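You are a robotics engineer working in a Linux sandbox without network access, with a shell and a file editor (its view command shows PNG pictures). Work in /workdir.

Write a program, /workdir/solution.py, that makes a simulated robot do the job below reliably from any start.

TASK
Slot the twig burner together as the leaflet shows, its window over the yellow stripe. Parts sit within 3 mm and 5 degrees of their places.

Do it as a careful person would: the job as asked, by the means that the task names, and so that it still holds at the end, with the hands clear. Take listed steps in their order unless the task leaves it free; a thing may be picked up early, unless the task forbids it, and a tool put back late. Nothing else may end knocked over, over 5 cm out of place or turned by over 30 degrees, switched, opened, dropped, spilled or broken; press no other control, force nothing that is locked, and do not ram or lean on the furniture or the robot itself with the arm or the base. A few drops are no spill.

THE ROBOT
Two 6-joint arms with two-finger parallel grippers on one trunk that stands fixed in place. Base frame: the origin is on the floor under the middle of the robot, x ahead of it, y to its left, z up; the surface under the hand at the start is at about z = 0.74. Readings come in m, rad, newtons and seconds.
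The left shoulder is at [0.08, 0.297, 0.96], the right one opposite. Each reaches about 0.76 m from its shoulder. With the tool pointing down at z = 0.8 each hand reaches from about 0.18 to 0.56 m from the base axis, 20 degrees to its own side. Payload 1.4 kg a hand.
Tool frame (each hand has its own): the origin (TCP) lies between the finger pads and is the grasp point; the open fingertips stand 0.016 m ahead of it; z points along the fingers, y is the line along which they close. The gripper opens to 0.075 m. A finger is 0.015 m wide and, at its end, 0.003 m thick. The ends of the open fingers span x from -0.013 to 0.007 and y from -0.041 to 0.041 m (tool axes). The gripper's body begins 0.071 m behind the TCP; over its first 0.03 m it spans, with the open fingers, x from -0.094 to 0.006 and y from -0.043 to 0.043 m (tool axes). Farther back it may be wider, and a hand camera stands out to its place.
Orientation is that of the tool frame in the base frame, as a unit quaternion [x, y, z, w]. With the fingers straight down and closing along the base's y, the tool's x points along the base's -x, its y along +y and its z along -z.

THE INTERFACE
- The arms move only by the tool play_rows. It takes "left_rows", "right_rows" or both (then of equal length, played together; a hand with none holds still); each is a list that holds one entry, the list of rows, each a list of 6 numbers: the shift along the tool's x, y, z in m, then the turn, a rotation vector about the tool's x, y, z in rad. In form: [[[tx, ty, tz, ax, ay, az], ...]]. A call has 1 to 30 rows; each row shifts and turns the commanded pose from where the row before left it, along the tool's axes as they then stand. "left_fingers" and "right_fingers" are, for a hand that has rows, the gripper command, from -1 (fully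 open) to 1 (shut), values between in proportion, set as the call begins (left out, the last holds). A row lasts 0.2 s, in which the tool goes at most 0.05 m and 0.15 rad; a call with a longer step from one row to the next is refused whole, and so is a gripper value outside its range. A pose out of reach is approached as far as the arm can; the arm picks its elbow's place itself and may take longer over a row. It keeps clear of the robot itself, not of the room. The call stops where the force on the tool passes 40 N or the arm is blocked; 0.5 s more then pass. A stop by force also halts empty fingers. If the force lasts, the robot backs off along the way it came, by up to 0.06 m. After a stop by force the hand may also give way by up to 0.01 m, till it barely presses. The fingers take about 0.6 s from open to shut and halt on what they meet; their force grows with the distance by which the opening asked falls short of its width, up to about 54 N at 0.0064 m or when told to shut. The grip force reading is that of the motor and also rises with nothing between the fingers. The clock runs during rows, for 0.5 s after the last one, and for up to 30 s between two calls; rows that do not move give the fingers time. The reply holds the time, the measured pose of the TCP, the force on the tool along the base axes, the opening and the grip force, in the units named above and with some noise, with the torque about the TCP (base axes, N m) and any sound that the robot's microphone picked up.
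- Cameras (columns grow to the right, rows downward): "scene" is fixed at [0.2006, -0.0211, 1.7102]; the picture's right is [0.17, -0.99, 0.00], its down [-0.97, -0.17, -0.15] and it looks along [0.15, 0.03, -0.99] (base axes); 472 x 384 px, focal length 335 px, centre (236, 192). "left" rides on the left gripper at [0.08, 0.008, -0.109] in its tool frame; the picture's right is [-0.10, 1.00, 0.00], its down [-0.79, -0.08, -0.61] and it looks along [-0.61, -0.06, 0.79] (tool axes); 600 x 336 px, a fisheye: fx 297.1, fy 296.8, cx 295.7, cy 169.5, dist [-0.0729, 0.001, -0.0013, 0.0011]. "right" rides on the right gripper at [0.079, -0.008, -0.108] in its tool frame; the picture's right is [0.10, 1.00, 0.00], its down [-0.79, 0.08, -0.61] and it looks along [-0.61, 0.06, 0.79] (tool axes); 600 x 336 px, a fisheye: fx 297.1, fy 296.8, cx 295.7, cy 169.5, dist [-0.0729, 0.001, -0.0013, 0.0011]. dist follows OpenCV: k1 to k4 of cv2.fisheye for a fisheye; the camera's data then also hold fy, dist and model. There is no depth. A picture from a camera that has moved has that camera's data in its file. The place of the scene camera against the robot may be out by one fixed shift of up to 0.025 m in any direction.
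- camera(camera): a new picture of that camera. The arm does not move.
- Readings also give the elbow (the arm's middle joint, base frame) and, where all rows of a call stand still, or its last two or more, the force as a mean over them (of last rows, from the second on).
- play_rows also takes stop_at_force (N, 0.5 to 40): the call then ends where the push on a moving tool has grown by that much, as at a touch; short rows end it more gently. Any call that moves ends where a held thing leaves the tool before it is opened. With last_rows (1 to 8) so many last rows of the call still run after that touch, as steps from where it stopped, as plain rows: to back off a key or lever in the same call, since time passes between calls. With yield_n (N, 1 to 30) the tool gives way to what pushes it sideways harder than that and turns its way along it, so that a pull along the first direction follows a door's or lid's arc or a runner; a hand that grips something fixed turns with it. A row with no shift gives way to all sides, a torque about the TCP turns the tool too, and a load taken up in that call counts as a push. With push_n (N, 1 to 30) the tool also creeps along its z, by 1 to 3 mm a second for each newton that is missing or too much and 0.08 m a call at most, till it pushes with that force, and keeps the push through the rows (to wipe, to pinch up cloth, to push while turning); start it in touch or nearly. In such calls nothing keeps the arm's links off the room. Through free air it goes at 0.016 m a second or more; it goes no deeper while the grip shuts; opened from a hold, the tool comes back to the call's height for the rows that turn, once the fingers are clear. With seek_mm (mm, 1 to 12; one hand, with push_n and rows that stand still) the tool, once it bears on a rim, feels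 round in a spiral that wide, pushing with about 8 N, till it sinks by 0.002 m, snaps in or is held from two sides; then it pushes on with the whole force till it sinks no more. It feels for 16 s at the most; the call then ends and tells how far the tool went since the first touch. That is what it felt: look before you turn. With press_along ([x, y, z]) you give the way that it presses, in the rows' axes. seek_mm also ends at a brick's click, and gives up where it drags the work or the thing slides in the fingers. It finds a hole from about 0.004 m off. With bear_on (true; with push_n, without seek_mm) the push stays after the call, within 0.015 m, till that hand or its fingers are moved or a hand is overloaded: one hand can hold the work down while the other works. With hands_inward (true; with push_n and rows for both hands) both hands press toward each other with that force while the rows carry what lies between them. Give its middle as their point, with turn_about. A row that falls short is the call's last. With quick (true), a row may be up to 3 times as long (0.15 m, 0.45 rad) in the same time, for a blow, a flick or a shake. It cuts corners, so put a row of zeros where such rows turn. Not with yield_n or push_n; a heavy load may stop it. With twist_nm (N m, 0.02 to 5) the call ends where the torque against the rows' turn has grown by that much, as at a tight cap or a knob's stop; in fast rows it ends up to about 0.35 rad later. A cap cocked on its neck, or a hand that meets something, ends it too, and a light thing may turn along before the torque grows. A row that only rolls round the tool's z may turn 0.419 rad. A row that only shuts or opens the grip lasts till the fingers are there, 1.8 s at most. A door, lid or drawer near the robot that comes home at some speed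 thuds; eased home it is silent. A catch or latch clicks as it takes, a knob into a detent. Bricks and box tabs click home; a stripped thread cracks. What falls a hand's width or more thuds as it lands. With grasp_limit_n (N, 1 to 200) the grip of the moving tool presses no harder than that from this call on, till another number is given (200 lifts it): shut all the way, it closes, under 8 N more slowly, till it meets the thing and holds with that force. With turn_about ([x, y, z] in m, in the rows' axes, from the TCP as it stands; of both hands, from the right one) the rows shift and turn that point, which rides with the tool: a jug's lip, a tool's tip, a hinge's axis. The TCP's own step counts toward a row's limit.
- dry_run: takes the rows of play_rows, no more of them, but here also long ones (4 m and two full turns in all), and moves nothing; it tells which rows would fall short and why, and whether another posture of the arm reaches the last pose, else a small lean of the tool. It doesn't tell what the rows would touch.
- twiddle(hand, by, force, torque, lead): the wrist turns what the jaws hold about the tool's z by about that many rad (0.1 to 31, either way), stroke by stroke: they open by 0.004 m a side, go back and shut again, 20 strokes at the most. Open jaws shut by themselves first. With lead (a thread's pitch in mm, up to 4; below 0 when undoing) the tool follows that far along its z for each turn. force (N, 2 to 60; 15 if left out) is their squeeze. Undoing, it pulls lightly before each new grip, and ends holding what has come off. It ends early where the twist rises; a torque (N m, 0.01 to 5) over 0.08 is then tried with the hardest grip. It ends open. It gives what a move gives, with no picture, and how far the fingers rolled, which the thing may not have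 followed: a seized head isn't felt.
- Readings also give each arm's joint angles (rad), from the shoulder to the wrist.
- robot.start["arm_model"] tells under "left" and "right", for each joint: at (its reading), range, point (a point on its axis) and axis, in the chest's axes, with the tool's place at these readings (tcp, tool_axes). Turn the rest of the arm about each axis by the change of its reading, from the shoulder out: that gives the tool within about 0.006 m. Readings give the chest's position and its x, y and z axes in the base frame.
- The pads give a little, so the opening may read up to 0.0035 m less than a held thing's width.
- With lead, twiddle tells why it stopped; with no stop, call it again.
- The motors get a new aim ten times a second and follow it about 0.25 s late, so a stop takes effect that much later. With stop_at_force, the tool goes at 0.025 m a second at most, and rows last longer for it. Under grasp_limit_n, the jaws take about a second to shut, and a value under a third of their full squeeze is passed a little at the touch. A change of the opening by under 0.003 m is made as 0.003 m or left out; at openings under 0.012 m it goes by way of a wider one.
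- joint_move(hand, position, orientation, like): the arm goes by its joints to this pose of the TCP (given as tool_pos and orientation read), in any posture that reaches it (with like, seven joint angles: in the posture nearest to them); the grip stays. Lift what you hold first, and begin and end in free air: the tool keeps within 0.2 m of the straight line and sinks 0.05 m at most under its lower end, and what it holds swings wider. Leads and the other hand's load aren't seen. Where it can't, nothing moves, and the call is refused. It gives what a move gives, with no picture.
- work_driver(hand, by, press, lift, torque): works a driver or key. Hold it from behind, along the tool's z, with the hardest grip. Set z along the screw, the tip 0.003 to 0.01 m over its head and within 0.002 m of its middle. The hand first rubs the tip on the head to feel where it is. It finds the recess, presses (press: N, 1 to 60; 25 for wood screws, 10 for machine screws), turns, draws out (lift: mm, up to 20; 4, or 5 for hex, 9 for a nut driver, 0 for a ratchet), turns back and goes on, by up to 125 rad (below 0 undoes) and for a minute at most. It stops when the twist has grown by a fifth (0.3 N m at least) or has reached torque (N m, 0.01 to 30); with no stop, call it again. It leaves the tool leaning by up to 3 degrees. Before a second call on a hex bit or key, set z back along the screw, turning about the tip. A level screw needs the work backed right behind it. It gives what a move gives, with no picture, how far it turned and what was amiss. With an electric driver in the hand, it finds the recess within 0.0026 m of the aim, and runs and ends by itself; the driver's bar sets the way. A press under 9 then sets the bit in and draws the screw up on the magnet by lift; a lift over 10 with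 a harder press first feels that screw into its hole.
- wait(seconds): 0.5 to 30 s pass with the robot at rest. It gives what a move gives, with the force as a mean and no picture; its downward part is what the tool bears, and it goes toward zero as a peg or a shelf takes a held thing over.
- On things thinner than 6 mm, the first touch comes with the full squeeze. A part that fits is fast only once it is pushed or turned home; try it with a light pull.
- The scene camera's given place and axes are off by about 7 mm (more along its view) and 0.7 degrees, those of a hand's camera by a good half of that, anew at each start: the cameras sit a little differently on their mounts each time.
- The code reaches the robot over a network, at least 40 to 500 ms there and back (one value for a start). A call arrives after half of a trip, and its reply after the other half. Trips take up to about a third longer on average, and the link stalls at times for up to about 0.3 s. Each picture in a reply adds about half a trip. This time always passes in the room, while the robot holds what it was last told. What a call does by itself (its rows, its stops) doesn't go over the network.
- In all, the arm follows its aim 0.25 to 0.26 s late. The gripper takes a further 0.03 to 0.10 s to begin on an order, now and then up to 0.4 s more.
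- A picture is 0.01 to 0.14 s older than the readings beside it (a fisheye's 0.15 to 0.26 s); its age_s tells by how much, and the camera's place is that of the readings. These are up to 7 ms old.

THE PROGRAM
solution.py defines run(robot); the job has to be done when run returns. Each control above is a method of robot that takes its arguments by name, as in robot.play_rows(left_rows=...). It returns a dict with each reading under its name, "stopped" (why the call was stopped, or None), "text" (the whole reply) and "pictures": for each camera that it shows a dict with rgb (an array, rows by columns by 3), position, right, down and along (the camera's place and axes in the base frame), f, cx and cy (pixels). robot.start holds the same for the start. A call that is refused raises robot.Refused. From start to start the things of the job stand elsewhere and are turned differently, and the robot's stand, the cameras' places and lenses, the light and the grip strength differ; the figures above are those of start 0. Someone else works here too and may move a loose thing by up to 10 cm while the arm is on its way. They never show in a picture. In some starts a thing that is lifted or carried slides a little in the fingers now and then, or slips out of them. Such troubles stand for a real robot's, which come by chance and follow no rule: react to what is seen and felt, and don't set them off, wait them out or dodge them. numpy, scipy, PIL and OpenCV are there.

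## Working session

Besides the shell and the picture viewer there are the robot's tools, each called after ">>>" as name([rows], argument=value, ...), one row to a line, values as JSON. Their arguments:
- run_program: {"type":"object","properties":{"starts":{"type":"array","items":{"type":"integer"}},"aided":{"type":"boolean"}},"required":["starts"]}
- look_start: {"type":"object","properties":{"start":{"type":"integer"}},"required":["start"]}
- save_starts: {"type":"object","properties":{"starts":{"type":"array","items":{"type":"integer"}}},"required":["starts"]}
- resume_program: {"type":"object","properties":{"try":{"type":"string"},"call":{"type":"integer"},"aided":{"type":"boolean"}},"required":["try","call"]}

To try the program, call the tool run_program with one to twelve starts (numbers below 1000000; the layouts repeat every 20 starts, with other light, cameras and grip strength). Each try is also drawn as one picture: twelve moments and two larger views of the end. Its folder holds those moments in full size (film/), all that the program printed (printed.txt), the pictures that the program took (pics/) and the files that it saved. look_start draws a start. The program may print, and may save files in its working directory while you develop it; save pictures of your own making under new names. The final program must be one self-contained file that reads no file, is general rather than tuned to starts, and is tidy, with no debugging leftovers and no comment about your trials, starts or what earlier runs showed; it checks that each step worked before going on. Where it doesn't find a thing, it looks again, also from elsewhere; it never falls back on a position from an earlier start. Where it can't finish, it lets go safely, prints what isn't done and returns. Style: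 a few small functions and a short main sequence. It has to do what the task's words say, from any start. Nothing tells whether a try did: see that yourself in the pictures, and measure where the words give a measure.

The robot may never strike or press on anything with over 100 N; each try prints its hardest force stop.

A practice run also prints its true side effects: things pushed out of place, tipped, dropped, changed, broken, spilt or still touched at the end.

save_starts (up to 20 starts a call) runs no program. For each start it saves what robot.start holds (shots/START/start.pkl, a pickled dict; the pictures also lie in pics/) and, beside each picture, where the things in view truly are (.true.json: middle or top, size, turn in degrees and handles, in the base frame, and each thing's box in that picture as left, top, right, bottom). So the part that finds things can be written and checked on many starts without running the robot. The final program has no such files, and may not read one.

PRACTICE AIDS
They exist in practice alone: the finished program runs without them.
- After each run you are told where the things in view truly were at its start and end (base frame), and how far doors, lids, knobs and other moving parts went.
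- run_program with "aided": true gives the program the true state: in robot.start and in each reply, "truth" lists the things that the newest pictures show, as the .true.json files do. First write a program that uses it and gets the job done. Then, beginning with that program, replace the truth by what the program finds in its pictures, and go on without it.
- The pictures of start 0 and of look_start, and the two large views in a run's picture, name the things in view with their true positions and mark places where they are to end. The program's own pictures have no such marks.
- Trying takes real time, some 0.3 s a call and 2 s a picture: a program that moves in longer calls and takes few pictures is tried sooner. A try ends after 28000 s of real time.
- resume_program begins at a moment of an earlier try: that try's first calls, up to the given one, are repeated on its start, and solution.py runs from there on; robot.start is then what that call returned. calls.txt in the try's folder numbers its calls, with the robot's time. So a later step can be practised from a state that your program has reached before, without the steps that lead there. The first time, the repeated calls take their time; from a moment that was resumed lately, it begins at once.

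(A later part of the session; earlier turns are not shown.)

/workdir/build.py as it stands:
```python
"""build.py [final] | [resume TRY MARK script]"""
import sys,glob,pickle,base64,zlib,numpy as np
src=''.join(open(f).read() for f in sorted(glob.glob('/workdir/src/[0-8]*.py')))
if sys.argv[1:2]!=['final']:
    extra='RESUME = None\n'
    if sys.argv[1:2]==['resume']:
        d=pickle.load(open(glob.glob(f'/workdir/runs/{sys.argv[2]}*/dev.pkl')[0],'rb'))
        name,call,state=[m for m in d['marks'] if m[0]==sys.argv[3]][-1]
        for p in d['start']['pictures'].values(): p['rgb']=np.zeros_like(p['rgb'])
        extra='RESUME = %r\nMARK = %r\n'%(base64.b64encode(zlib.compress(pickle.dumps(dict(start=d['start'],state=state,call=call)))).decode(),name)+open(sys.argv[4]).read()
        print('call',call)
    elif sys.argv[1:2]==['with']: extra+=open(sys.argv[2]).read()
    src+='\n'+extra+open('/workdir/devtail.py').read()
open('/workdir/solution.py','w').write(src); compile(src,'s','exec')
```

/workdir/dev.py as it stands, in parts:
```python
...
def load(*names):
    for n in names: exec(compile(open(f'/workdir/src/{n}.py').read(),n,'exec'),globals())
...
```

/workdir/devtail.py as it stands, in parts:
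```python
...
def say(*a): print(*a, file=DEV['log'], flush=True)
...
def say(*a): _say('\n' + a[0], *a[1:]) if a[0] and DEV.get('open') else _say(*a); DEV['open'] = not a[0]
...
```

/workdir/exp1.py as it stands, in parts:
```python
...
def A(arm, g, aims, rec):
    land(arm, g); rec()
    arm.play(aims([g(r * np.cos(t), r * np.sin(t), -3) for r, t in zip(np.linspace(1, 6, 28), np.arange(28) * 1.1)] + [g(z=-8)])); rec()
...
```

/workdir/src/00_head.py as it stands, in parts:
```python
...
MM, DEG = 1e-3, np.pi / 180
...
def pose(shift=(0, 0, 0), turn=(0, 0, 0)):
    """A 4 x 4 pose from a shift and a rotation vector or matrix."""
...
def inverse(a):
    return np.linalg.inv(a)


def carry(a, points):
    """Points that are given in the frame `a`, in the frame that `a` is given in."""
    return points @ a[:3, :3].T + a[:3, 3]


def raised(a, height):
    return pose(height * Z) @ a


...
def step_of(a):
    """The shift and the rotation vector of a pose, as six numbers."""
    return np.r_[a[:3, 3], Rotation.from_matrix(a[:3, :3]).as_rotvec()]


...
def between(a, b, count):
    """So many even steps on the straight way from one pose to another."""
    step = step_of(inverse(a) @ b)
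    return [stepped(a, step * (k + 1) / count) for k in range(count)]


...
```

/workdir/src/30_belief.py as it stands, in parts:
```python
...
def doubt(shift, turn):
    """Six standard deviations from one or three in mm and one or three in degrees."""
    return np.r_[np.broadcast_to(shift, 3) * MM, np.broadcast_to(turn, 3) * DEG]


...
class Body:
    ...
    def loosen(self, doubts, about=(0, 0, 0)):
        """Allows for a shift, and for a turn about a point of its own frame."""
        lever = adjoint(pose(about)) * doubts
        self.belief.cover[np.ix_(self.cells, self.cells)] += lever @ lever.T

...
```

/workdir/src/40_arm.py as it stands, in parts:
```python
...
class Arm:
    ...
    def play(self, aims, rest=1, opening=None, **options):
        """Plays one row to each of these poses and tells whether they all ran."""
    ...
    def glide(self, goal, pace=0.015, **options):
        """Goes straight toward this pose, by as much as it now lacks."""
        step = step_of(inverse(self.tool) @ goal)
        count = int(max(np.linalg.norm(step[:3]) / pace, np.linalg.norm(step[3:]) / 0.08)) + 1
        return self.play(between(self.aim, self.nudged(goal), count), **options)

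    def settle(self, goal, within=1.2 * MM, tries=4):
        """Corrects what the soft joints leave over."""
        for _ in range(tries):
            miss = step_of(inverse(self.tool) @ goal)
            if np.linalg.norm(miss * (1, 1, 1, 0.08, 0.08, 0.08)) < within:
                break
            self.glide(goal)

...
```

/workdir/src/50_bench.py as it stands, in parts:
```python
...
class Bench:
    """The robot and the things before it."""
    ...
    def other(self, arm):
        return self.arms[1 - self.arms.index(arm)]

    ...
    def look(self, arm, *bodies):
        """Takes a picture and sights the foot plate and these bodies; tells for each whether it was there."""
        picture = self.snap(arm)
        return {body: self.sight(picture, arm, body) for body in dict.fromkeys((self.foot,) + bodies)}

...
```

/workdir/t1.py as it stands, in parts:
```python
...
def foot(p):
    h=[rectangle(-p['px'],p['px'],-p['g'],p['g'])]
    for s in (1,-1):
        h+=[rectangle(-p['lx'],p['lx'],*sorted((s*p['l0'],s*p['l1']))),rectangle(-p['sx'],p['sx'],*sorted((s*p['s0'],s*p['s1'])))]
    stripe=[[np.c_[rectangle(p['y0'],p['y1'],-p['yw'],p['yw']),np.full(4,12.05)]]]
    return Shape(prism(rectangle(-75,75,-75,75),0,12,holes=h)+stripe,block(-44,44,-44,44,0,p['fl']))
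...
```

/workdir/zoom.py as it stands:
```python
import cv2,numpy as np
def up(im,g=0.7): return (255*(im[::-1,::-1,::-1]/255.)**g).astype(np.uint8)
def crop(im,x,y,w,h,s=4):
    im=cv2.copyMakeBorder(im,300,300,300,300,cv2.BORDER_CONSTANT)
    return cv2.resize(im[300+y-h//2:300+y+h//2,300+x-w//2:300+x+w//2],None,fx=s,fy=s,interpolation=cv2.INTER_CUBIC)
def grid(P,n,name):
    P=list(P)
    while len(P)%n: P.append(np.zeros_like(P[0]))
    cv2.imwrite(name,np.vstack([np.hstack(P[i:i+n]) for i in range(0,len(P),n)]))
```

```bash
cd /workdir && cat exp1.py && cat show.py && ls runs && cut -c1-230 runs/009*/log.txt | grep -v '^look' | head -80
```

```text
def RESUME_RUN(robot):
    b = Bench(robot); arm = next(a for a in b.arms if a.held); part = arm.held; other = b.other(arm)
    H = HALF[part.name.split()[-1]]
    def goal(x=0, y=0, z=0, roll=0, pitch=0, yaw=0, err=np.eye(4)):
        piv = pose((-H[0] * MM * np.sign(pitch), 0, 0)) if pitch else np.eye(4)
        piv = piv @ pose((0, -H[1] * MM * np.sign(roll), 0))
        flip = pose(turn=part.seat[:3, :3])
        S = b.foot.pose @ part.seat @ inverse(flip)
        return S @ err @ pose(np.array([x, y, z]) * MM + part.entry * Z) @ piv @ pose(turn=np.array([roll, -pitch, yaw]) * DEG) @ inverse(piv) @ flip @ inverse(part.place)
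    def off():
        e = step_of(inverse(b.foot.pose @ part.seat @ inverse(pose(turn=part.seat[:3, :3]))) @ part.pose @ inverse(pose(turn=part.seat[:3, :3]))); return np.r_[e[:3] / MM, e[3:] / DEG]
    def aims(G): return [arm.read @ inverse(arm.tool) @ g for g in G]
    F = lambda: arm.reply.get(arm.side + '_mean force', arm.reply[arm.side + '_contact_force'])[2]
    for kind in KINDS:
        wins = 0
        for n in range(TRIALS):
            err = pose(np.r_[b.rng.normal(size=2) * .5 * MM, 0], b.rng.normal() * .3 * DEG * Z)
            g = lambda *a, **k: goal(*a, **k, err=err)
            arm.glide(g(z=8) if off()[2] > 6 else raised(arm.tool, .016), pace=.008)
            tr = []
            if n % 3 == 0: part.loosen(doubt(.3, .3), part.height * Z); b.look(arm, part); b.look(other, part)
            STRAT[kind](arm, g, aims, lambda: tr.append(np.r_[off()[:3], F()]))
            wins += off()[2] < 3
            say(kind, *tr, off()[3:], 'OK' if off()[2] < 3 else '--')
        print(kind, wins, 'of', TRIALS)
def land(arm, g, **k):
    arm.glide(g(z=5, **k)); arm.settle(g(z=3, **k), .8 * MM, 3); arm.glide(g(z=-2, **k), pace=.003)
def A(arm, g, aims, rec):
    land(arm, g); rec()
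    arm.play(aims([g(r * np.cos(t), r * np.sin(t), -3) for r, t in zip(np.linspace(1, 6, 28), np.arange(28) * 1.1)] + [g(z=-8)])); rec()
def B(arm, g, aims, rec):
    k = dict(x=2.5, pitch=3); land(arm, g, **k); rec()
    arm.play(aims([g(y=y, z=-4, **k) for y in (0, 1.5, 3, 0, -3, -4, 0, 4, 5, 0, -5, -6, 0, 6, 0)])); rec()
    arm.play(aims([g(x=x, y=y, z=z, pitch=p) for x, y, z, p in ((-1, 2, -7, 3), (-4, -2, -7, 3), (-6, 2, -7, 2), (-6, -2, -8, 1), (-4, 2, -9, 0), (-2, -2, -10, 0), (0, 0, -10, 0))])); rec()
def C(arm, g, aims, rec):
    k = dict(x=2.5, y=2.5, pitch=2.5, roll=4); land(arm, g, **k); rec()
    arm.play(aims([g(x=2.5, y=y, z=-4, pitch=2.5, roll=4) for y in (2, 0, -2, -4, -6)])); rec()
    arm.play(aims([g(x=x, y=y, z=z, pitch=p, roll=r) for x, y, z, p, r in ((-1, -5, -6, 2.5, 3), (-4, -5, -6, 2.5, 2), (-6, -5, -7, 2, 1), (-6, -4, -8, 1, 0), (-4, -3, -9, 0, 0), (-2, -1, -10, 0, 0), (0, 0, -10, 0, 0))])); rec()
def D(arm, g, aims, rec):
    land(arm, g); rec()
    arm.play([], rest=3, push_n=6, seek_mm=4, press_along=(arm.tool[:3, :3].T @ -Z).tolist()); arm.aim = arm.read; rec()
STRAT = dict(A=A, B=B, C=C, D=D); KINDS = 'ABCD'; TRIALS = 8
HALF = dict(liner=(41, 6.5), grate=(41, 26), plate=(25, 1.5))
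"""show.py TRY looks... : overlays"""
import sys,glob,pickle,cv2,numpy as np
from zoom import grid
d=pickle.load(open(glob.glob(f'/workdir/runs/{sys.argv[1]}*/dev.pkl')[0],'rb')); out=[]
opt=dict(a.split('=') for a in sys.argv[2:] if '=' in a); s=float(opt.get('s',1.5)); raw='raw' in opt
for i in [int(a) for a in sys.argv[2:] if '=' not in a]:
    L=d['looks'][i]; im=(255*(L['data']['rgb'][:,:,::-1]/255.)**float(opt.get('g',.7))).astype(np.uint8); im=cv2.resize(im,None,fx=s,fy=s,interpolation=cv2.INTER_CUBIC); c=None
    for name,r,px,al,sh in L['seen']:
        if opt.get('at','?') in name: c=px.mean(0)
        for p,a,w in zip(px,al,sh):
            if not raw: cv2.line(im,tuple(int(v) for v in ((p-.4*a+.5)*s-.5)*16),tuple(int(v) for v in ((p+.4*a+.5)*s-.5)*16),((0,255,0) if r else (0,255,255)) if w>.4 else (0,0,255),1,cv2.LINE_AA,4)
    if 'at' in opt:
        c=(300,168) if c is None else c; w,h=int(opt.get('w',800)),int(opt.get('h',640)); im=cv2.copyMakeBorder(im,h,h,w,w,0); x,y=int(c[0]*s+w/2),int(c[1]*s+h/2); im=im[y:y+h,x:x+w]
    im=np.ascontiguousarray(im[::-1,::-1]) if 'dist' in L['data'] else im; cv2.putText(im,str(i),(5,22),0,.7,(255,0,255),2); out.append(im)
grid(out,int(opt.get('n',2)),'/workdir/view/a.png')
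002_start0
003_start0
004_start0
005_start0
005_start25
005_start8
006_start8
007_start0
007_start8
008_start4
009_start4

A [ 1.4  2.4  9.5 -2.2] [-0.3  1.8  6.4  0.7] [ 0.5 -0.2  0.1] --
A [ 1.8  0.3  8.7 -1.8] [ 1.3 -2.  -0.7 -1.4] [-0.2 -0.2 -0.2] OK
A [-0.1  0.1  9.  -2.3] [-1.8  0.4  6.5  3.2] [ 0.2 -0.   0.1] --

A [-0.3 -0.7  7.5 -2.9] [-0.2 -0.4  6.8  1.7] [-0.1 -0.2  0.2] --
A [-0.4  1.8 12.1 -3. ] [-1.9  0.9  6.4  1.7] [ 0.3 -0.1 -0.3] --
A [ 1.9  0.4 12.  -2.2] [ 1.4 -2.1 -0.9  0.1] [-0.1 -0.1 -0. ] OK

A [ 0.9  2.5 11.1 -2.2] [0.3 0.7 6.5 2.2] [ 0.  -0.3 -0.8] --
A [ 2.3  1.1 11.  -2.1] [ 1.5 -0.5  7.1  0.9] [ 0.2 -0.2 -0.5] --

B [ 3.2  1.1  9.7 -1.4] [2.1 1.3 9.3 1.4] [1.6 1.7 7.3 1.7] [-0.  -0.7  0. ] --
B [ 2.5  2.8 11.4 -3.1] [1.1 3.7 9.  1.6] [0.8 3.6 6.8 2.3] [ 0.1 -0.5 -0.8] --
B [ 3.5  0.1 11.2 -2.1] [ 2.3 -1.   5.5  1.7] [1.  0.2 5.8 2. ] [-0.8 -0.8  0.4] --

B [ 3.5  2.2 13.1 -3. ] [1.5 1.7 9.4 2.1] [2.  1.6 7.2 2.2] [-0.2 -0.5  0.2] --
B [ 3.3  2.  12.2 -1.7] [2.5 1.9 8.9 2.1] [1.4 2.1 6.8 1.3] [ 0.  -0.5 -0.2] --
B [ 2.9  1.6 13.9 -2.3] [0.5 1.6 9.  2.4] [0.8 0.5 6.6 1.5] [-0.2 -0.3 -0.2] --

B [ 2.2  1.2 11.3 -3.2] [0.9 2.  9.  1.9] [0.9 1.5 7.  2.6] [-0.2 -0.5 -0.5] --
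B [ 3.1  1.5 10.  -1.5] [2.  1.8 9.2 3. ] [2.2 1.5 7.1 2.1] [ 0.1 -0.7 -0.2] --

C [ 1.9  4.3 11.8 -2.7] [1.1 2.6 8.3 0.9] [2.3 2.4 7.6 2.1] [ 0.5 -0.6 -0. ] --
C [ 1.7  2.8  9.2 -2.1] [1.9 1.7 8.5 1.8] [3.  1.1 7.3 1.9] [ 0.1 -0.5 -0.6] --
C [ 3.3  4.5 12.3 -2.9] [2.4 2.3 8.3 2.2] [3.6 2.3 7.4 2.2] [ 0.3 -0.8 -0. ] --

C [ 3.5  2.7  9.3 -1.2] [2.9 2.1 8.4 0.1] [4.  2.1 7.8 1.5] [ 0.3 -1.2 -0.4] --
C [ 4.8  3.6 13.3 -1.5] [3.5 1.9 8.7 1.6] [4.4 1.7 7.6 2.1] [ 0.3 -1.1 -0.3] --
C [ 4.   1.8 10.4 -2.2] [2.5 1.1 8.7 0.8] [4.  0.1 7.4 2.6] [ 0.1 -1.  -0.7] --

C [ 1.9  4.1 11.9 -2.8] [0.8 2.7 8.2 2.2] [1.6 2.5 7.2 1.9] [ 0.1 -0.7 -0.6] --
C [ 2.5  3.6 11.  -2.2] [2.  1.8 8.  1.4] [2.9 1.9 7.7 3.7] [ 0.1 -0.9 -0.5] --

  ! 292 play_rows None the right tool went since the first touch: [-0.0006, -0.0015, 0.0004]
D [-1.8 -0.3  8.1 -0.2] [-2.5  0.1  6.5  4.5] [ 1.  -0.1 -0.2] --
  ! 299 play_rows None the right tool went since the first touch: [-0.0006, -0.0011, 0.0009]
D [-1.  -0.6  8.1 -2. ] [-0.5  4.5  7.7  4.4] [ 2.8 -1.8  0.5] --
  ! 306 play_rows None the right tool went since the first touch: [-0.0006, -0.0024, 0.0003]
D [-1.6 -2.9  8.3  0. ] [-0.8  0.3  7.5  4.5] [ 2.  -1.2  1. ] --

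  ! 315 play_rows None the right tool went since the first touch: [0.0001, -0.0004, 0.0007]
D [-1.8  0.4  7.8 -1. ] [-1.9  4.3  7.3  4.4] [ 1.8 -0.6  0.1] --
  ! 322 play_rows None the right tool went since the first touch: [-0.0002, -0.0006, 0.0002]
D [-2.4 -1.6  7.5 -1.7] [-2.2 -0.4  6.5  4.4] [ 0.5 -0.1 -0.8] --
  ! 329 play_rows None the right tool went since the first touch: [-0.0005, -0.0023, 0.0004]
D [-1.2 -1.2  7.6 -2.4] [-1.9  1.   7.1  4.5] [ 1.4 -0.5 -0.1] --

  ! 338 play_rows None the right tool went since the first touch: [-0.0004, -0.0024, 0.0003]
D [-0.6 -0.9  7.6 -1.7] [-2.6  1.   6.6  4.5] [ 1.3 -0.3  0.4] --
  ! 345 play_rows None the right tool went since the first touch: [0.0001, -0.001, 0.0009]
D [-1.3 -0.4  7.5  0.1] [-0.3  5.9  7.5  4.5] [ 3.3 -1.7 -0. ] --
```

View /workdir/start0/pics/000_scene.png

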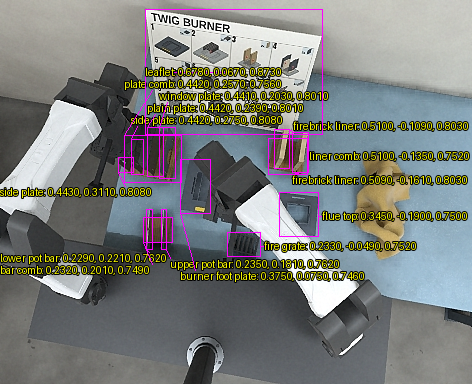

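```bash
cd /workdir && cat dev.py | head -60; cat > t14.py <<'E'
import sys,glob,pickle,numpy as np
from dev import *
np.set_printoptions(precision=1,suppress=True,linewidth=200)
d=pickle.load(open(glob.glob(f'runs/{sys.argv[1]}*/dev.pkl')[0],'rb'))
print({k:len(v) for k,v in d['truth'].items()})
k=sorted(d['truth']['burner foot plate'])
print(d['truth']['burner foot plate'][k[-1]])
for c in sorted(d['truth']['firebrick liner']):
    print(c,[(x['centre'],x.get('yaw')) for x in d['truth']['firebrick liner'][c]])
E
python3 t14.py 009 | tail -32
```

```text
import pickle,sys,glob,os,time,json
def load(*names):
    for n in names: exec(compile(open(f'/workdir/src/{n}.py').read(),n,'exec'),globals())
load(*[os.path.basename(f)[:-3] for f in sorted(glob.glob('/workdir/src/[0-8]*.py'))])
from zoom import *
np.set_printoptions(linewidth=200,precision=2,suppress=True)
def pic_of(r): return Picture(list(r['pictures'].values())[0])
def draw(pic,items,s=3,box=None,g=0.7,flip=True):
    """items: list of (Edges,color)"""
    im=(255*(pic.rgb[:,:,::-1]/255.)**g).astype(np.uint8)
    im=cv2.resize(im,None,fx=s,fy=s,interpolation=cv2.INTER_CUBIC)
    for e,col in items:
        for k,(p,a) in enumerate(zip(e.pixel,e.along)):
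            c=col if not hasattr(e,'share') or e.share[k].sum()>0.4 else (0,0,255)
            A=((p-0.4*a+0.5)*s-0.5)*16;B=((p+0.4*a+0.5)*s-0.5)*16
            cv2.line(im,tuple(int(v) for v in A),tuple(int(v) for v in B),c,1,cv2.LINE_AA,4)
    if box is not None:
        x,y,w,h=box; im=cv2.copyMakeBorder(im,300*s,300*s,300*s,300*s,0); x=int(x-w/2+300)*s;y=int(y-h/2+300)*s
        im=im[y:y+h*s,x:x+w*s]
    return np.ascontiguousarray(im[::-1,::-1]) if flip and 'dist' in pic.data else im
rng=np.random.default_rng(0)
def fit_one(pic,shape,place,sig=(8e-3,0.04),others=(),n=3,cov=None):
    spread=np.diag([sig[0]**2]*3+[sig[1]**2]*3)
    A=adjoint(inverse(place))
    cam=np.diag([(sig[0]*0.7)**2]*3+[(sig[1]*.5)**2]*3)
    spread=spread*0.5+A@cam@A.T if cov is None else cov
    for k in range(n):
        e=Edges(pic,shape,place,[(shape,place)]+list(others))
        if len(e.index)<8: return place,None
        e.match(spread,rng); place=stepped(place,e.step)
        if k==0: lead=e.lead
        spread=np.linalg.inv(e.firm/60+np.linalg.inv(spread))
    e.lead=lead
    return place,e
def shape_fit(make,par,free,obs,it=4):
    """obs: list of [pic,place,others]; refines shape parameters and places"""
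    for _ in range(it):
        S=make(par);D=[]
        for f in free:
            S2=make({**par,f:par[f]+0.01}); 
            D.append(((S2.a[S.edge]*(1-S.share[:,None])+S2.b[S.edge]*S.share[:,None])-S.point)/0.01)
        H=np.eye(len(free))/4**2;b=np.zeros(len(free));res=[]
        for o in obs:
            o[1],e=fit_one(o[0],S,o[1],(1e-3,0.005),o[2],2)
            if e is None: continue
            e.search(4,5); miss,near=e.weights(e.step,1.2 if _<it-2 else 0.7); sh=near/(near.sum(1,keepdims=True)+0.15)
            w=sh.sum(1); r=(sh*miss).sum(1)/(w+1e-9)
            Jp=np.stack([np.sum(d[e.index]*e.slope[:,:3],1) for d in D],1); Jc=e.slope
            Hc=np.linalg.inv(Jc.T*w@Jc+np.diag([1e4]*3+[400]*3)); X_=Jp.T*w@Jc
            H+=Jp.T*w@Jp-X_@Hc@X_.T; b+=Jp.T@(w*r)-X_@Hc@(Jc.T@(w*r)); res.append(np.sqrt((w*r*r).sum()/w.sum()))
        d=np.linalg.solve(H,b)
        for f,x in zip(free,d): par[f]+=x
    sd=np.sqrt(np.diag(np.linalg.inv(H)))
    print(' '.join(f'{f}={par[f]:.2f}({s:.2f})' for f,s in zip(free,sd)),'rms',np.mean(res).round(2))
    return par
def ray(pic,uv):
    d=pic.data; m=(np.array(uv,float)-(d['cx'],d['cy']))/(d['f'],d.get('fy',d['f'])); r=np.linalg.norm(m)
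    if 'dist' not in d: return unit(np.r_[m,1])
    t=r
    for _ in range(20): t=r/np.polyval(np.r_[d['dist'][::-1],1],t*t)
{}Traceback (most recent call last):
  File "/workdir/t14.py", line 6, in <module>
    k=sorted(d['truth']['burner foot plate'])
             ~~~~~~~~~~^^^^^^^^^^^^^^^^^^^^^
KeyError: 'burner foot plate'
```

```bash
cd /workdir && python3 t14.py 008 | tail -32; grep -n 'fit left liner' -A60 runs/008*/log.txt | cut -c1-220
```

```text
112 [([0.376, 0.061, 0.815], -90.0), ([0.442, -0.162, 0.803], -70.0)]
113 [([0.376, 0.061, 0.815], -90.0), ([0.442, -0.162, 0.803], -70.0)]
114 [([0.376, 0.061, 0.815], -90.0), ([0.442, -0.162, 0.803], -70.0)]
115 [([0.375, 0.061, 0.813], -90.0), ([0.442, -0.162, 0.803], -70.0)]
116 [([0.374, 0.06, 0.81], -90.0), ([0.442, -0.162, 0.803], -70.0)]
117 [([0.374, 0.06, 0.809], -90.0), ([0.442, -0.162, 0.803], -70.0)]
118 [([0.374, 0.06, 0.81], -90.0), ([0.442, -0.162, 0.803], -70.0)]
119 [([0.374, 0.06, 0.811], -90.0), ([0.442, -0.162, 0.803], -70.0)]
120 [([0.376, 0.062, 0.816], -90.0), ([0.442, -0.162, 0.803], -70.0)]
121 [([0.374, 0.06, 0.811], -90.0), ([0.442, -0.162, 0.803], -70.0)]
122 [([0.374, 0.061, 0.812], -90.0), ([0.442, -0.162, 0.803], -70.0)]
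123 [([0.376, 0.063, 0.809], -90.0), ([0.442, -0.162, 0.803], -70.0)]
124 [([0.376, 0.063, 0.809], -90.0), ([0.442, -0.162, 0.803], -70.0)]
125 [([0.376, 0.063, 0.809], -90.0), ([0.442, -0.162, 0.803], -70.0)]
126 [([0.375, 0.063, 0.809], -90.0), ([0.442, -0.162, 0.803], -70.0)]
127 [([0.372, 0.06, 0.81], -90.0), ([0.442, -0.162, 0.803], -70.0)]
128 [([0.374, 0.063, 0.814], -90.0), ([0.442, -0.162, 0.803], -70.0)]
129 [([0.373, 0.062, 0.811], -90.0), ([0.442, -0.162, 0.803], -70.0)]
130 [([0.373, 0.062, 0.811], -90.0), ([0.442, -0.162, 0.803], -70.0)]
131 [([0.373, 0.062, 0.811], -90.0), ([0.442, -0.162, 0.803], -70.0)]
132 [([0.373, 0.062, 0.811], -90.0), ([0.442, -0.162, 0.803], -70.0)]
133 [([0.373, 0.062, 0.811], -90.0), ([0.442, -0.162, 0.803], -70.0)]
134 [([0.373, 0.061, 0.811], -90.0), ([0.442, -0.162, 0.803], -70.0)]
135 [([0.374, 0.062, 0.811], -90.0), ([0.442, -0.162, 0.803], -70.0)]
136 [([0.373, 0.061, 0.812], -90.0), ([0.442, -0.162, 0.803], -70.0)]
137 [([0.374, 0.062, 0.814], -90.0), ([0.442, -0.162, 0.803], -70.0)]
138 [([0.374, 0.062, 0.814], -90.0), ([0.442, -0.162, 0.803], -70.0)]
139 [([0.375, 0.062, 0.812], -90.0), ([0.442, -0.162, 0.803], -70.0)]
140 [([0.374, 0.061, 0.811], -90.0), ([0.442, -0.162, 0.803], -70.0)]
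141 [([0.374, 0.061, 0.809], -90.0), ([0.442, -0.162, 0.803], -70.0)]
142 [([0.374, 0.061, 0.809], -90.0), ([0.442, -0.162, 0.803], -70.0)]
143 [([0.374, 0.061, 0.809], -90.0), ([0.442, -0.162, 0.803], -70.0)]
51:== mark fit left liner call 82
52-
53-look 26 r | foot plate ok n117 q0.75 d0.3/0.0 | left liner ok n64 q0.81 d0.1/0.0 
54-look 27 l | foot plate ok n163 q0.78 d0.1/0.0 | left liner ok n83 q0.80 d0.4/0.0 
55-  > hover off [ 0.2 -0.1 11.2] [-0.2  0.  -0. ] sd [0.5 0.5 0.5] [0.1 0.2 0.2] F [ 0.  -0.6 -2.4] w 0.0126 lag [-2.9 -3.5 -5.9] tcp in part [ -1.3  -0.2 104.6] call 86
56-
57-look 28 r | foot plate ok n126 q0.73 d0.4/0.0 | left liner ok n64 q0.82 d0.3/0.2 
58-look 29 l | foot plate ok n151 q0.77 d0.1/0.0 | left liner ok n70 q0.80 d0.3/0.1 
59-  > down off [1.4 1.6 7.3] [ 0.4 -0.2 -0.1] sd [0.4 0.3 0.3] [0.2 0.2 0.2] F [1.2 1.7 4.3] w 0.0126 lag [-2.5 -3.   4.5] tcp in part [ -1.3  -0.1 104.7] call 89
60-
61-look 30 r | foot plate ok n118 q0.75 d0.3/0.0 | left liner ok n64 q0.81 d0.0/0.0 
62-look 31 l | foot plate ok n163 q0.76 d0.1/0.0 | left liner ok n82 q0.77 d0.1/0.0 
63-  > hover off [-0.9 -0.9  7.8] [-0.3  0.2  0.1] sd [0.8 0.8 0.8] [0.2 0.2 0.2] F [ 0.6  1.2 -2.4] w 0.0126 lag [ -4.1  -3.  -10.7] tcp in part [ -1.3  -0.1 104.6] call 104
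64-
65-look 32 r | foot plate ok n122 q0.76 d0.2/0.0 | left liner ok n62 q0.82 d0.4/0.2 
66-look 33 l | foot plate ok n162 q0.76 d0.2/0.0 | left liner ok n68 q0.81 d0.4/0.2 
67-  > down off [-0.7 -0.4  7.2] [0.  0.1 0.1] sd [0.4 0.3 0.3] [0.2 0.2 0.2] F [0.4 0.6 2.8] w 0.0126 lag [-5.3 -3.6 -0.4] tcp in part [ -1.4  -0.1 104.7] call 107
68-
69-look 34 r | foot plate ok n118 q0.76 d0.2/0.0 | left liner ok n64 q0.81 d0.0/0.0 
70-look 35 l | foot plate ok n167 q0.78 d0.2/0.0 | left liner ok n82 q0.81 d0.2/0.0 
71-  > hover off [-0.4 -0.5 10.4] [ 0.1  0.  -0.4] sd [0.8 0.8 0.8] [0.2 0.2 0.2] F [ 0.3 -0.9 -2.2] w 0.0126 lag [ -3.4  -6.  -11.5] tcp in part [ -1.3  -0.1 104.6] call 122
72-
73-look 36 r | foot plate ok n124 q0.75 d0.3/0.0 | left liner ok n64 q0.82 d0.3/0.2 
74-look 37 l | foot plate ok n153 q0.77 d0.1/0.0 | left liner ok n76 q0.79 d0.1/0.1 
75-  > down off [2.5 2.7 7.8] [ 0.6 -0.4 -0.2] sd [0.4 0.3 0.3] [0.2 0.2 0.2] F [-0.5 -1.   0.7] w 0.0126 lag [-2.7 -4.7 -0.7] tcp in part [ -1.4  -0.1 104.8] call 125
76-
77-look 38 r | foot plate ok n129 q0.75 d0.5/0.1 | left liner ok n64 q0.81 d0.0/0.0 
78-look 39 l | foot plate ok n163 q0.78 d0.1/0.0 | left liner ok n82 q0.76 d0.2/0.0 
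79-  > hover off [ 0.1 -0.2 10.1] [-0.  -0.1 -0.1] sd [0.8 0.8 0.7] [0.2 0.2 0.2] F [ 0.3  0.1 -3.2] w 0.0126 lag [-3.5 -3.1 -9.5] tcp in part [ -1.4  -0.1 104.7] call 140
80-
81-look 40 r | foot plate ok n122 q0.76 d0.3/0.0 | left liner ok n64 q0.81 d0.3/0.1 
82-look 41 l | foot plate ok n164 q0.75 d0.1/0.0 | left liner ok n71 q0.81 d0.2/0.1 
83-  > down off [-0.2 -0.   7.5] [ 0.2 -0.2  0. ] sd [0.3 0.3 0.3] [0.2 0.2 0.2] F [0.8 0.9 2.8] w 0.0126 lag [-4.8 -3.8  0.8] tcp in part [ -1.5  -0.1 104.8] call 143
84-Traceback (most recent call last):
85-  File "solution.py", line 1022, in run
86-    try: (RESUME_RUN if RESUME else _run)(spy)
87-         ~~~~~~~~~~~~~~~~~~~~~~~~~~~~~~~~^^^^^
88-  File "solution.py", line 941, in run
89-    fit(bench, pick(bench, part), part)
90-    ~~~^^^^^^^^^^^^^^^^^^^^^^^^^^^^^^^^
91-  File "solution.py", line 922, in fit
92-    raise Trouble(f'the {part.name} does not go in')
93-<run_path>.Trouble: the left liner does not go in
94-
```

```bash
cd /workdir && cat > t14.py <<'E'
import sys,glob,pickle,numpy as np
from dev import *
np.set_printoptions(precision=1,suppress=True,linewidth=200)
d=pickle.load(open(glob.glob(f'runs/{sys.argv[1]}*/dev.pkl')[0],'rb'))
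T=d['truth']; k=sorted(T['burner foot plate']); print(T['burner foot plate'][k[-1]])
F=np.array(T['burner foot plate'][k[-1]][0]['centre'])
L=d['looks']
for i in range(1,len(L)):
    s=L[i]['state']; c=L[i]['call']
    B={b['name']:b for b in s['bodies']}; A={a['side']:a for a in s['arms']}
    for nm,tn,h in (('left liner','firebrick liner',.057),('fire grate','fire grate',.012)):
        b=B[nm]
        if b['holder'] and L[i-1]['call']==c-1 and c in T[tn]:
            P=A[b['holder']]['tool']@b['place']; f=B['burner foot plate']['place']
            e=carry(inverse(f)@P,np.array([0,0,h]))-(0,0,.006)
            t=min([np.array(x['centre'])-F for x in T[tn][c]],key=lambda v:np.linalg.norm(v-e))
            print(i,nm,e*1e3,t*1e3,(e-t)*1e3)
E
python3 t14.py 008 | tail -32; cat runs/008*/printed.txt | tail -30 | cut -c1-300; ls runs/008*
```

```text
[{'name': 'burner foot plate', 'centre': [0.375, 0.025, 0.746], 'size': [0.15, 0.15, 0.012], 'yaw': -90.0, 'tilt': 0, 'foot_top_z': [0.74, 0.752]}]
fire grate right (0, 15, np.float64(0.84), np.float64(0.049))
left liner right (0, 15, np.float64(0.46), np.float64(0.043))
Traceback (most recent call last):
  File "solution.py", line 1022, in run
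    try: (RESUME_RUN if RESUME else _run)(spy)
         ~~~~~~~~~~~~~~~~~~~~~~~~~~~~~~~~^^^^^
  File "solution.py", line 941, in run
    fit(bench, pick(bench, part), part)
    ~~~^^^^^^^^^^^^^^^^^^^^^^^^^^^^^^^^
  File "solution.py", line 922, in fit
    raise Trouble(f'the {part.name} does not go in')
<run_path>.Trouble: the left liner does not go in

calls 143 pics 43 cpu 8
calls.txt
dev.pkl
film
film.png
log.txt
pics
printed.txt
solution.pyTraceback (most recent call last):
  File "/workdir/t14.py", line 14, in <module>
    P=A[b['holder']]['tool']@b['place']; f=B['burner foot plate']['place']
                                           ~^^^^^^^^^^^^^^^^^^^^^
KeyError: 'burner foot plate'
```

```bash
cd /workdir && sed -i "s/f=B\['burner foot plate'\]/f=B['foot plate']/" t14.py && python3 t14.py 008 | tail -32
```

```text
[{'name': 'burner foot plate', 'centre': [0.375, 0.025, 0.746], 'size': [0.15, 0.15, 0.012], 'yaw': -90.0, 'tilt': 0, 'foot_top_z': [0.74, 0.752]}]
11 fire grate [ 0.7 -0.3 20.9] [ 0.  0. 21.] [ 0.7 -0.3 -0.1]
13 fire grate [ 1.  -0.2 17.4] [ 1.  0. 18.] [-0.  -0.2 -0.6]
15 fire grate [ 0.1 -0.9 18.9] [ 0. -1. 19.] [ 0.1  0.1 -0.1]
17 fire grate [ 0.8 -0.1 10. ] [ 1.  0. 10.] [-0.2 -0.1 -0. ]
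27 left liner [-0.4 35.5 65.9] [-1. 36. 66.] [ 0.6 -0.5 -0.1]
29 left liner [ 1.4 37.4 62.2] [ 0. 38. 63.] [ 1.4 -0.6 -0.8]
31 left liner [-0.2 35.8 63.1] [-1. 36. 64.] [ 0.8 -0.2 -0.9]
33 left liner [-0.3 35.8 62.1] [-1. 36. 63.] [ 0.7 -0.2 -0.9]
35 left liner [ 1.8 36.2 68.6] [ 1. 36. 69.] [ 0.8  0.2 -0.4]
37 left liner [ 2.2 38.2 62.7] [ 1. 38. 63.] [ 1.2  0.2 -0.3]
39 left liner [-0.9 36.5 64.3] [-2. 37. 65.] [ 1.1 -0.5 -0.7]
41 left liner [-0.2 35.9 62.3] [-1. 36. 63.] [ 0.8 -0.1 -0.7]
```

```bash
cd /workdir && python3 show.py 008 40 41 s=3 at=liner w=900 h=900
```

```text
(no output)
```

View /workdir/view/a.png

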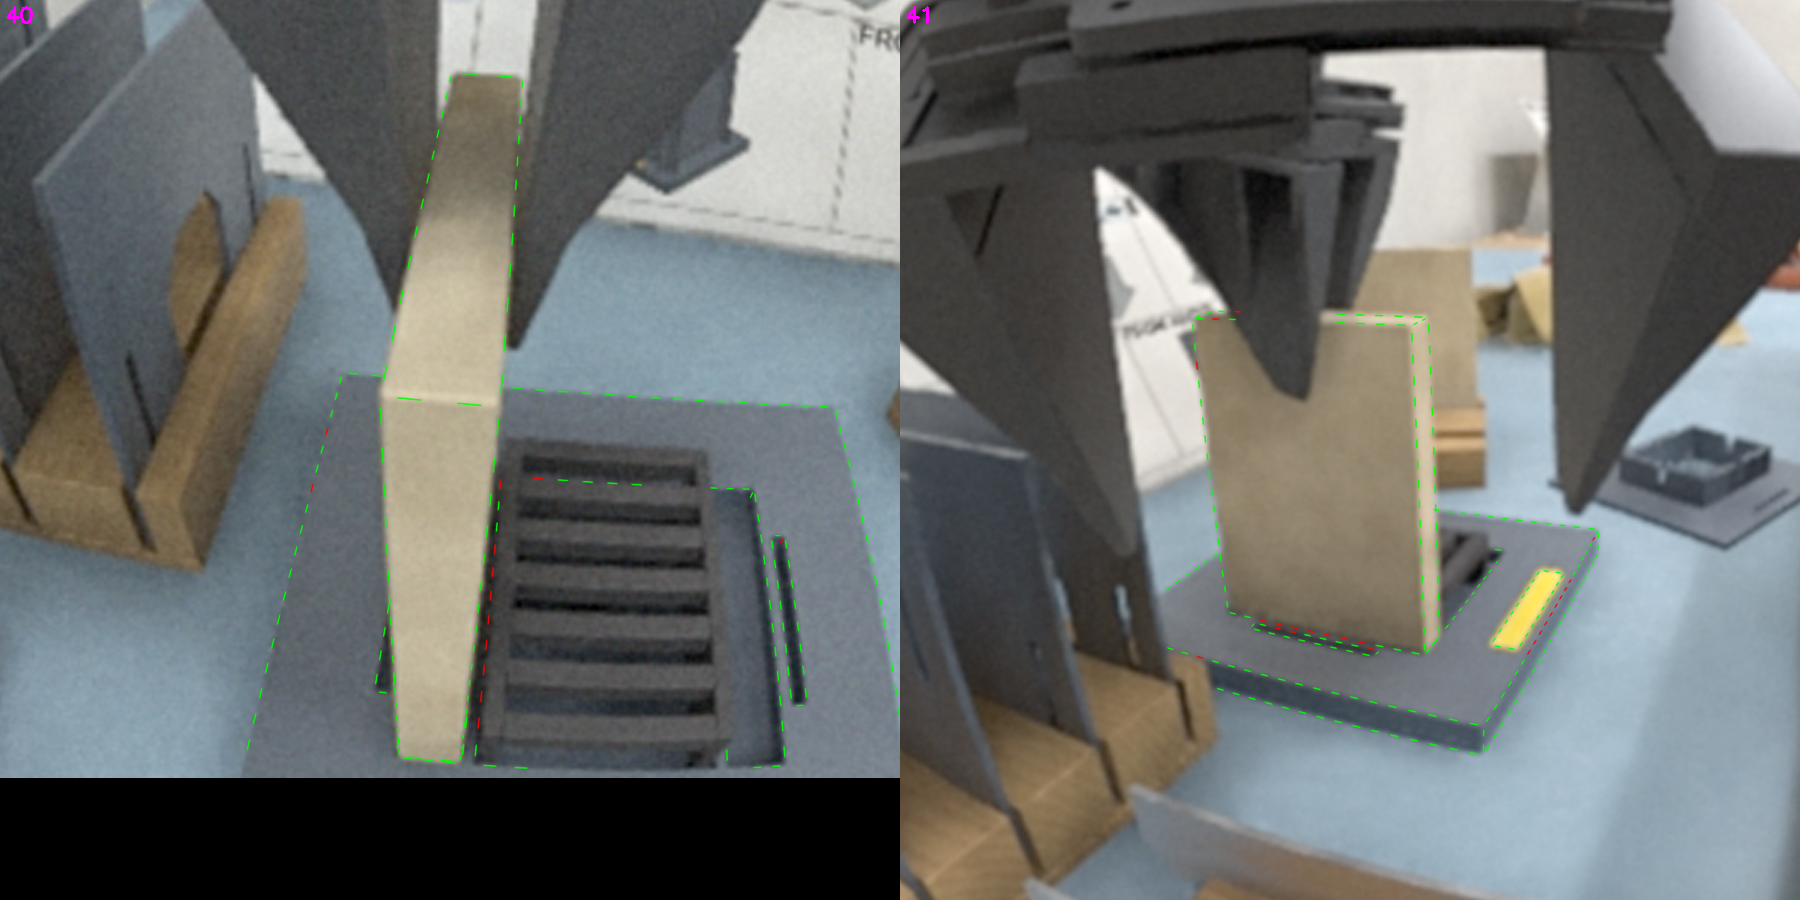

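```bash
cd /workdir && cat > exp2.py <<'E'
def RESUME_RUN(robot):
    b = Bench(robot); arm = next(a for a in b.arms if a.held); part = arm.held; other = b.other(arm)
    H = HALF[part.name.split()[-1]]
    flip = pose(turn=part.seat[:3, :3])
    sy = np.sign(part.seat[1, 3]) or 1
    for kind, sx, roll, pitch in KINDS:
        wins = 0
        piv = pose((sx * H[0] * MM, sy * H[1] * MM, 0))
        def S(): return b.foot.pose @ part.seat @ inverse(flip) @ pose(part.entry * Z) @ piv
        def now():
            e = step_of(inverse(S()) @ part.pose @ inverse(flip) @ piv); return np.r_[e[:3] / MM * (sx, sy, 1), -e[3] * sy / DEG, e[4] * sx / DEG]
        for n in range(TRIALS):
            err = pose(np.r_[b.rng.normal(size=2) * .6 * MM, b.rng.normal() * .3 * MM], b.rng.normal() * .3 * DEG * Z)
            def g(x, y, z, r=1, p=1): return S() @ err @ pose(np.array([x * sx, y * sy, z]) * MM, np.array([-r * roll * sy, p * pitch * sx, 0]) * DEG) @ inverse(piv) @ flip @ inverse(part.place)
            arm.glide(raised(arm.tool, .02 if now()[2] < 5 else .005), pace=.008)
            tr = []
            arm.glide(g(-4, -3, 10)); arm.settle(g(-4, -3, 8), 1.5 * MM, 2)
            if n % 4 == 0: part.loosen(doubt(.3, .3), part.height * Z); b.look(arm, part); b.look(other, part)
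            STRAT[kind](arm, g, lambda: tr.append(now()))
            z = (inverse(b.foot.pose @ part.seat) @ part.pose)[2, 3] / MM
            wins += z < 2
            say(kind, *tr, round(z, 1), 'OK' if z < 2 else '--')
        print(kind, sx, roll, pitch, wins, 'of', TRIALS)
def through(arm, lag, goals, pace=0.0025):
    aims = [arm.aim]
    for goal in goals:
        to = lag @ goal; s = step_of(inverse(aims[-1]) @ to)
        aims += between(aims[-1], to, int(max(np.linalg.norm(s[:3]) / pace, np.linalg.norm(s[3:]) / .02)) + 1)
    arm.play(aims[1:])
def E(arm, g, rec):
    arm.glide(g(-4, -3, 3), pace=.003); rec()
    arm.glide(g(-4, -3, -2), pace=.003); rec()
    lag = arm.aim @ inverse(g(-4, -3, -2))
    through(arm, lag, [g(-4, 8, -2)]); rec()
    through(arm, lag, [g(-4, 8, -5)]); rec()
    through(arm, lag, [g(10, 8, -5)]); rec()
    through(arm, lag, [g(10, 8, -6, 0, 1)]); rec()
    through(arm, lag, [g(10, 4, -8, 0, -.3), g(3, 0, -22, 0, 0)]); rec()
STRAT = dict(E=E); KINDS = [('E', -1, 8, 4), ('E', 1, 8, 4), ('E', -1, 4, 4), ('E', -1, 0, 4)]; TRIALS = 6
HALF = dict(liner=(41, 6.5), grate=(41, 26), plate=(25, 1.5))
E
python3 build.py resume 008 'fit left liner' exp2.py
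```

```text
call 82
```

>>> resume_program(try="008_start4", call=82)

```text
start 4: the program ran to its end; ended at 582 s after 271 calls; force stops 0; side effects: camp liner0 is still touched; picture: runs/010_start4/film.png
truly, at the start (base frame, m): side plate middle [0.446, 0.246, 0.808], turned 0.0 degrees; side plate middle [0.446, 0.21, 0.808], turned 0.0 degrees; plain plate middle [0.446, 0.174, 0.801], turned 0.0 degrees; window plate middle [0.446, 0.138, 0.801], turned 0.0 degrees; fire grate middle [0.416, -0.316, 0.752], turned -107.0 degrees; firebrick liner middle [0.424, -0.113, 0.803], turned -70.0 degrees; firebrick liner middle [0.442, -0.162, 0.803], turned -70.0 degrees; flue top middle [0.267, -0.144, 0.75], turned 152.0 degrees; lower pot bar middle [0.298, 0.229, 0.762], turned 2.0 degrees; upper pot bar middle [0.299, 0.189, 0.762], turned 2.0 degrees; liner comb middle [0.433, -0.137, 0.752], turned -70.0 degrees; burner foot plate middle [0.375, 0.025, 0.746], turned -90.0 degrees; leaflet middle [0.646, -0.034, 0.873], turned -96.0 degrees; bar comb middle [0.299, 0.209, 0.749], turned -88.0 degrees; plate comb middle [0.446, 0.192, 0.756], turned -90.0 degrees; blanket middle [0.419, -0.477, 0.763], its own corners [[0.283, -0.474, 0.741], [0.389, -0.522, 0.741], [0.487, -0.43, 0.745], [0.446, -0.562, 0.741]], 21% lying open
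truly, at the end (base frame, m): side plate middle [0.446, 0.246, 0.808], turned 0.0 degrees; side plate middle [0.446, 0.21, 0.808], turned 0.0 degrees; plain plate middle [0.446, 0.174, 0.801], turned 0.0 degrees; window plate middle [0.446, 0.138, 0.801], turned 0.0 degrees; fire grate middle [0.375, 0.025, 0.756], turned -90.0 degrees; firebrick liner middle [0.373, 0.07, 0.81], turned -90.0 degrees; firebrick liner middle [0.442, -0.162, 0.803], turned -70.0 degrees; flue top middle [0.267, -0.144, 0.75], turned 152.0 degrees; lower pot bar middle [0.298, 0.229, 0.762], turned 2.0 degrees; upper pot bar middle [0.299, 0.189, 0.762], turned 2.0 degrees; burner foot plate middle [0.375, 0.025, 0.746], turned -90.0 degrees; bar comb middle [0.299, 0.209, 0.749], turned -88.0 degrees; plate comb middle [0.446, 0.192, 0.756], turned -90.0 degrees; liner comb middle [0.433, -0.137, 0.752], turned -70.0 degrees; leaflet middle [0.646, -0.034, 0.873], turned -96.0 degrees
E -1 8 4 5 of 6
E 1 8 4 1 of 6
E -1 4 4 6 of 6
E -1 0 4 3 of 6
calls 353 pics 16 cpu 4
```

```bash
cd /workdir && grep -v '^look' runs/010*/log.txt | grep . | sed 's/  */ /g; s/\[ /\[/g' | cut -c1-250
```

```text
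E [-3.2 -2.6 2.5 8.1 3.8] [-3.6 -3. -2.2 8.1 3.9] [-4.5 0.4 -1.9 8.8 3.7] [-4.5 0.5 -2.2 8.9 3.8] [-1.1 -0.3 -7.9 9.2 5.2] [1.6 1.9 -8.4 1.3 5.5] [0.6 0.6 -9.3 0.1 0.5] -1.0 OK
E [-1.6 -4.2 -0.1 8.4 3.8] [-2.6 -1.9 -2.1 7.9 4. ] [-5.2 8.1 2.4 7.6 4.2] [-5.3 8.7 0.1 7.6 4.2] [1.7 8.7 -0.7 7.5 5.3] [5.4 9.5 -1. -0. 5.2] [10.1 5.7 -0.4 -0.6 -0.5] 7.2 --
E [-3.1 -3.9 2.4 8.3 3.9] [-3.5 -3.5 -1.4 8.2 4. ] [-2.2 -0.1 -3.1 9. 3.5] [-2.2 -0.1 -4.6 9. 3.5] [-0.2 -0.2 -7.9 9. 5.1] [1.8 1.9 -8.4 1.1 5.2] [1.4 1.3 -9.4 -0. 0.3] -1.2 OK
E [-2.4 -3.3 1.2 8. 3.7] [-4.9 -2.8 -2. 8. 4.2] [-4.7 -0.1 -1.7 9.2 3.9] [-5.1 0. -3. 9.3 4.2] [-0.7 -0.3 -7.9 9.4 5.4] [1.3 1.8 -8.7 1.4 6. ] [1.1 0.3 -9.4 0.5 0.4] -1.1 OK
E [-2.4 -1.5 3.2 8. 3.9] [-3.3 -0.4 0.2 7.9 4. ] [-2.8 0.8 -0.8 9.4 3.7] [-2.7 0.8 -1.3 9.4 3.7] [-0.5 -0.3 -7.2 9.6 5.2] [2. 2.3 -8.4 1.6 5.2] [1. 0.6 -9.1 0.6 0.3] -0.8 OK
E [-3.5 -3. 3.2 8.2 4. ] [-3.9 -3. -0.7 8.2 4. ] [-2.6 0.6 -1.3 9.2 3.7] [-2.3 -0.2 -3.8 9.5 3.6] [-0.1 -0.1 -7.4 9.4 5.2] [2.4 2. -8.8 1.6 5.2] [1.3 0.9 -9. 0.2 0.3] -0.8 OK
E [-2.6 -2.3 2.1 8.3 4. ] [-3.6 -3.1 -2. 8.3 4. ] [-0.8 0.1 -0.3 8. 3.8] [-0.1 0.7 -4.2 8.3 3.5] [-0.6 0.2 -4.8 8.4 3.6] [0.9 0.3 -5.1 1.3 5.3] [2.3 -1.3 -8.8 -0.9 0.4] -0.7 OK
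E [-3. -2. 3.6 8.1 3.9] [-3. -2.1 -2.1 8.1 3.9] [-1.8 6.4 0.2 7.4 3.5] [-1.7 6.6 0.2 7.4 3.5] [-0.5 6.6 -0.2 7.4 3.4] [0.3 8.3 0.3 -0.3 4.3] [2. 7.1 0.7 -2.6 -0.3] 8.2 --
E [-2.4 0. 7.6 7.6 3.6] [-3.2 -1.9 -1.1 7.8 3.8] [0. 3. -0. 7.5 3.8] [0.2 4. 0.6 7.4 3.7] [0.2 3.6 0.1 7.4 3.7] [1.2 4.1 -0.8 2.1 7.1] [5.1 3.7 -1.1 -0.1 1.5] 7.9 --
E [-5. -4. 1.9 8.3 4.1] [-4.3 -2.1 -1.1 8.1 4.1] [-2.8 6.3 0.4 7.6 3.5] [-5.3 8.7 0.9 7.5 3.5] [-5.3 8.7 0.8 7.5 3.5] [4.3 11.8 0.6 -0. 4.5] [6.3 10.2 1.5 -2.1 -0.7] 8.8 --
E [-5.4 -4.1 1.9 8.3 4.4] [-4.9 -3.7 -1.4 8. 4.1] [-1.4 5.4 3.4 7.3 3.5] [-2. 5.4 0.8 7.3 3.7] [1.8 6.1 0.4 7.2 3.4] [5.3 8. 0.3 -0.6 3.7] [7. 7. 1.2 -3.2 -1.2] 8.0 --
E [-5.4 -4.3 -1.7 8.5 4.1] [-6. -3.4 -1.7 8. 4.1] [-2.6 2.4 2.5 7.7 3.8] [-1.6 4.4 1.7 7.4 3.6] [-1.3 5.4 0.3 7.3 3.6] [5. 10.2 -0.6 0.9 6. ] [11. 8.7 -0.9 -1.1 0.4] 7.3 --
E [-4.5 -1. 10.5 3.7 4.4] [-3.7 -2.7 -0.8 3.9 4.1] [-4.4 0.1 -4.4 4.9 3.5] [-4.4 0.2 -5.2 5.1 3.8] [-0.4 0.6 -8. 4.9 5.1] [0.9 2.4 -8. 1.3 5.5] [0.4 0.8 -9.5 -0.2 0.3] -1.2 OK
E [-4.1 -2.7 4.8 4. 4.1] [-4. -2.9 -0.7 3.9 4.2] [-3.3 0.1 -4.8 4.8 3.8] [-3.4 0.1 -5.6 4.9 3.9] [-0.6 0.7 -8.1 4.7 5.5] [0.9 2.8 -8. 1.2 5.7] [0.3 0.9 -9.3 -0.1 0.3] -1.1 OK
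E [-3.4 -3.4 3. 4.1 4.1] [-3.8 -3.5 -0.8 4.1 4.2] [-2.8 -0.3 -5.8 5.1 3.9] [-2.8 -0.3 -5.9 5.2 3.9] [-0.5 0.7 -7.8 5.2 5.3] [0.9 2.7 -8.2 1.3 5.5] [0.6 1.1 -9.3 -0.1 0.3] -1.1 OK
E [-5.6 -2.7 6.7 4.1 4.4] [-5.2 -2.4 -0.6 3.9 4.4] [-3. -0.3 -5.1 4.9 3.7] [-2.9 -0.2 -5.2 4.9 3.7] [-0.3 1.2 -8.1 4.9 5.4] [1. 2.5 -8. 1. 5.5] [1.1 1.4 -9.3 0.2 0.3] -1.1 OK
E [-3.2 -2. 3.2 3.9 4.2] [-4.1 -1.9 -0.9 4.3 4. ] [-2.9 0.3 -3.2 5.6 3.4] [-2.7 0.5 -3.6 5.6 3.4] [-0. 0.9 -7.8 5.6 5. ] [1.4 3.1 -7.6 2.2 5.6] [1.8 1.6 -9.5 0.9 0.3] -1.2 OK
E [-5.3 -3.8 7. 3.9 4.3] [-6.6 -2. -0.5 3.9 4.4] [-3.9 -0. -3.9 5.1 4. ] [-3.8 0.3 -3.7 5. 4. ] [-0.4 0.9 -7.9 5.2 5.5] [1.4 3.1 -7.3 1.3 5.6] [0.5 0.9 -9. 0.1 0.3] -0.7 OK
E [-3.1 -1.5 6.5 -0.2 4.2] [-3.2 -2.2 0.4 -0.3 4.2] [-6.7 6.6 -0.4 -0.5 4.5] [-6.8 6.7 -0.6 -0.5 4.5] [-5.6 7.8 0.3 -0.8 6.1] [-5.5 7.5 -0. -0.7 6.1] [0.2 7.1 -1.1 -1.6 0.6] 7.2 --
E [-4.2 -1. 8.6 -0.3 4.3] [-4.9 -2.9 -0.3 0.2 4.3] [-4.1 0.7 -2.8 1.3 4.2] [-3.5 0.7 -6. 1.5 4.2] [-2.2 1.5 -7.8 1.3 5.7] [-2.2 1.6 -7.8 1.1 5.9] [0.2 0.7 -9.2 0.6 0.9] -0.5 OK
E [-3.7 -0.7 7.9 -0.3 4.3] [-5.3 0. 1.3 -0.3 4.6] [-4.5 0.7 -2. 1.2 4.2] [-4.6 0.9 -2.5 1.1 4.4] [-0.2 1.7 -7.7 1.1 5.1] [-0.1 1.7 -7.7 1.1 5.1] [0.6 1.2 -8.6 0.4 0.8] -0.0 OK
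E [-6.2 -1.8 7.9 -0.2 4.4] [-6.6 -2. 0. -0.1 4.4] [-7.3 5.6 -0.3 -0.1 4.3] [-6.8 5.9 -0.8 0. 4.3] [-5.3 7.5 0.2 -0.1 6. ] [-5.3 7.5 0.1 -0.1 6. ] [0.1 7.6 -1.1 -1.2 0.5] 7.1 --
E [-3.5 -2.9 8.1 -0. 4. ] [-4.1 -2.3 1.2 -0.1 4.1] [-4.4 -0.1 -3.8 1.2 4. ] [-4.3 -0.1 -3.9 1.2 4. ] [-0.3 1. -7.6 1.1 5.4] [-0.2 1. -7.7 1.1 5.4] [0.8 0.1 -9.1 0.4 0.7] -0.6 OK
E [-3.4 -3.5 7.1 -0.1 4.1] [-4.8 -1.9 2.2 -0.2 4.2] [-3.9 8.4 -0.6 0.1 4.2] [-3.8 8.8 -0.3 0. 4.2] [-2. 9.7 0.1 -0.2 6. ] [-2. 9.7 0. -0.2 6. ] [0.2 8.6 -1.4 -1. 1.3] 7.4 --
```

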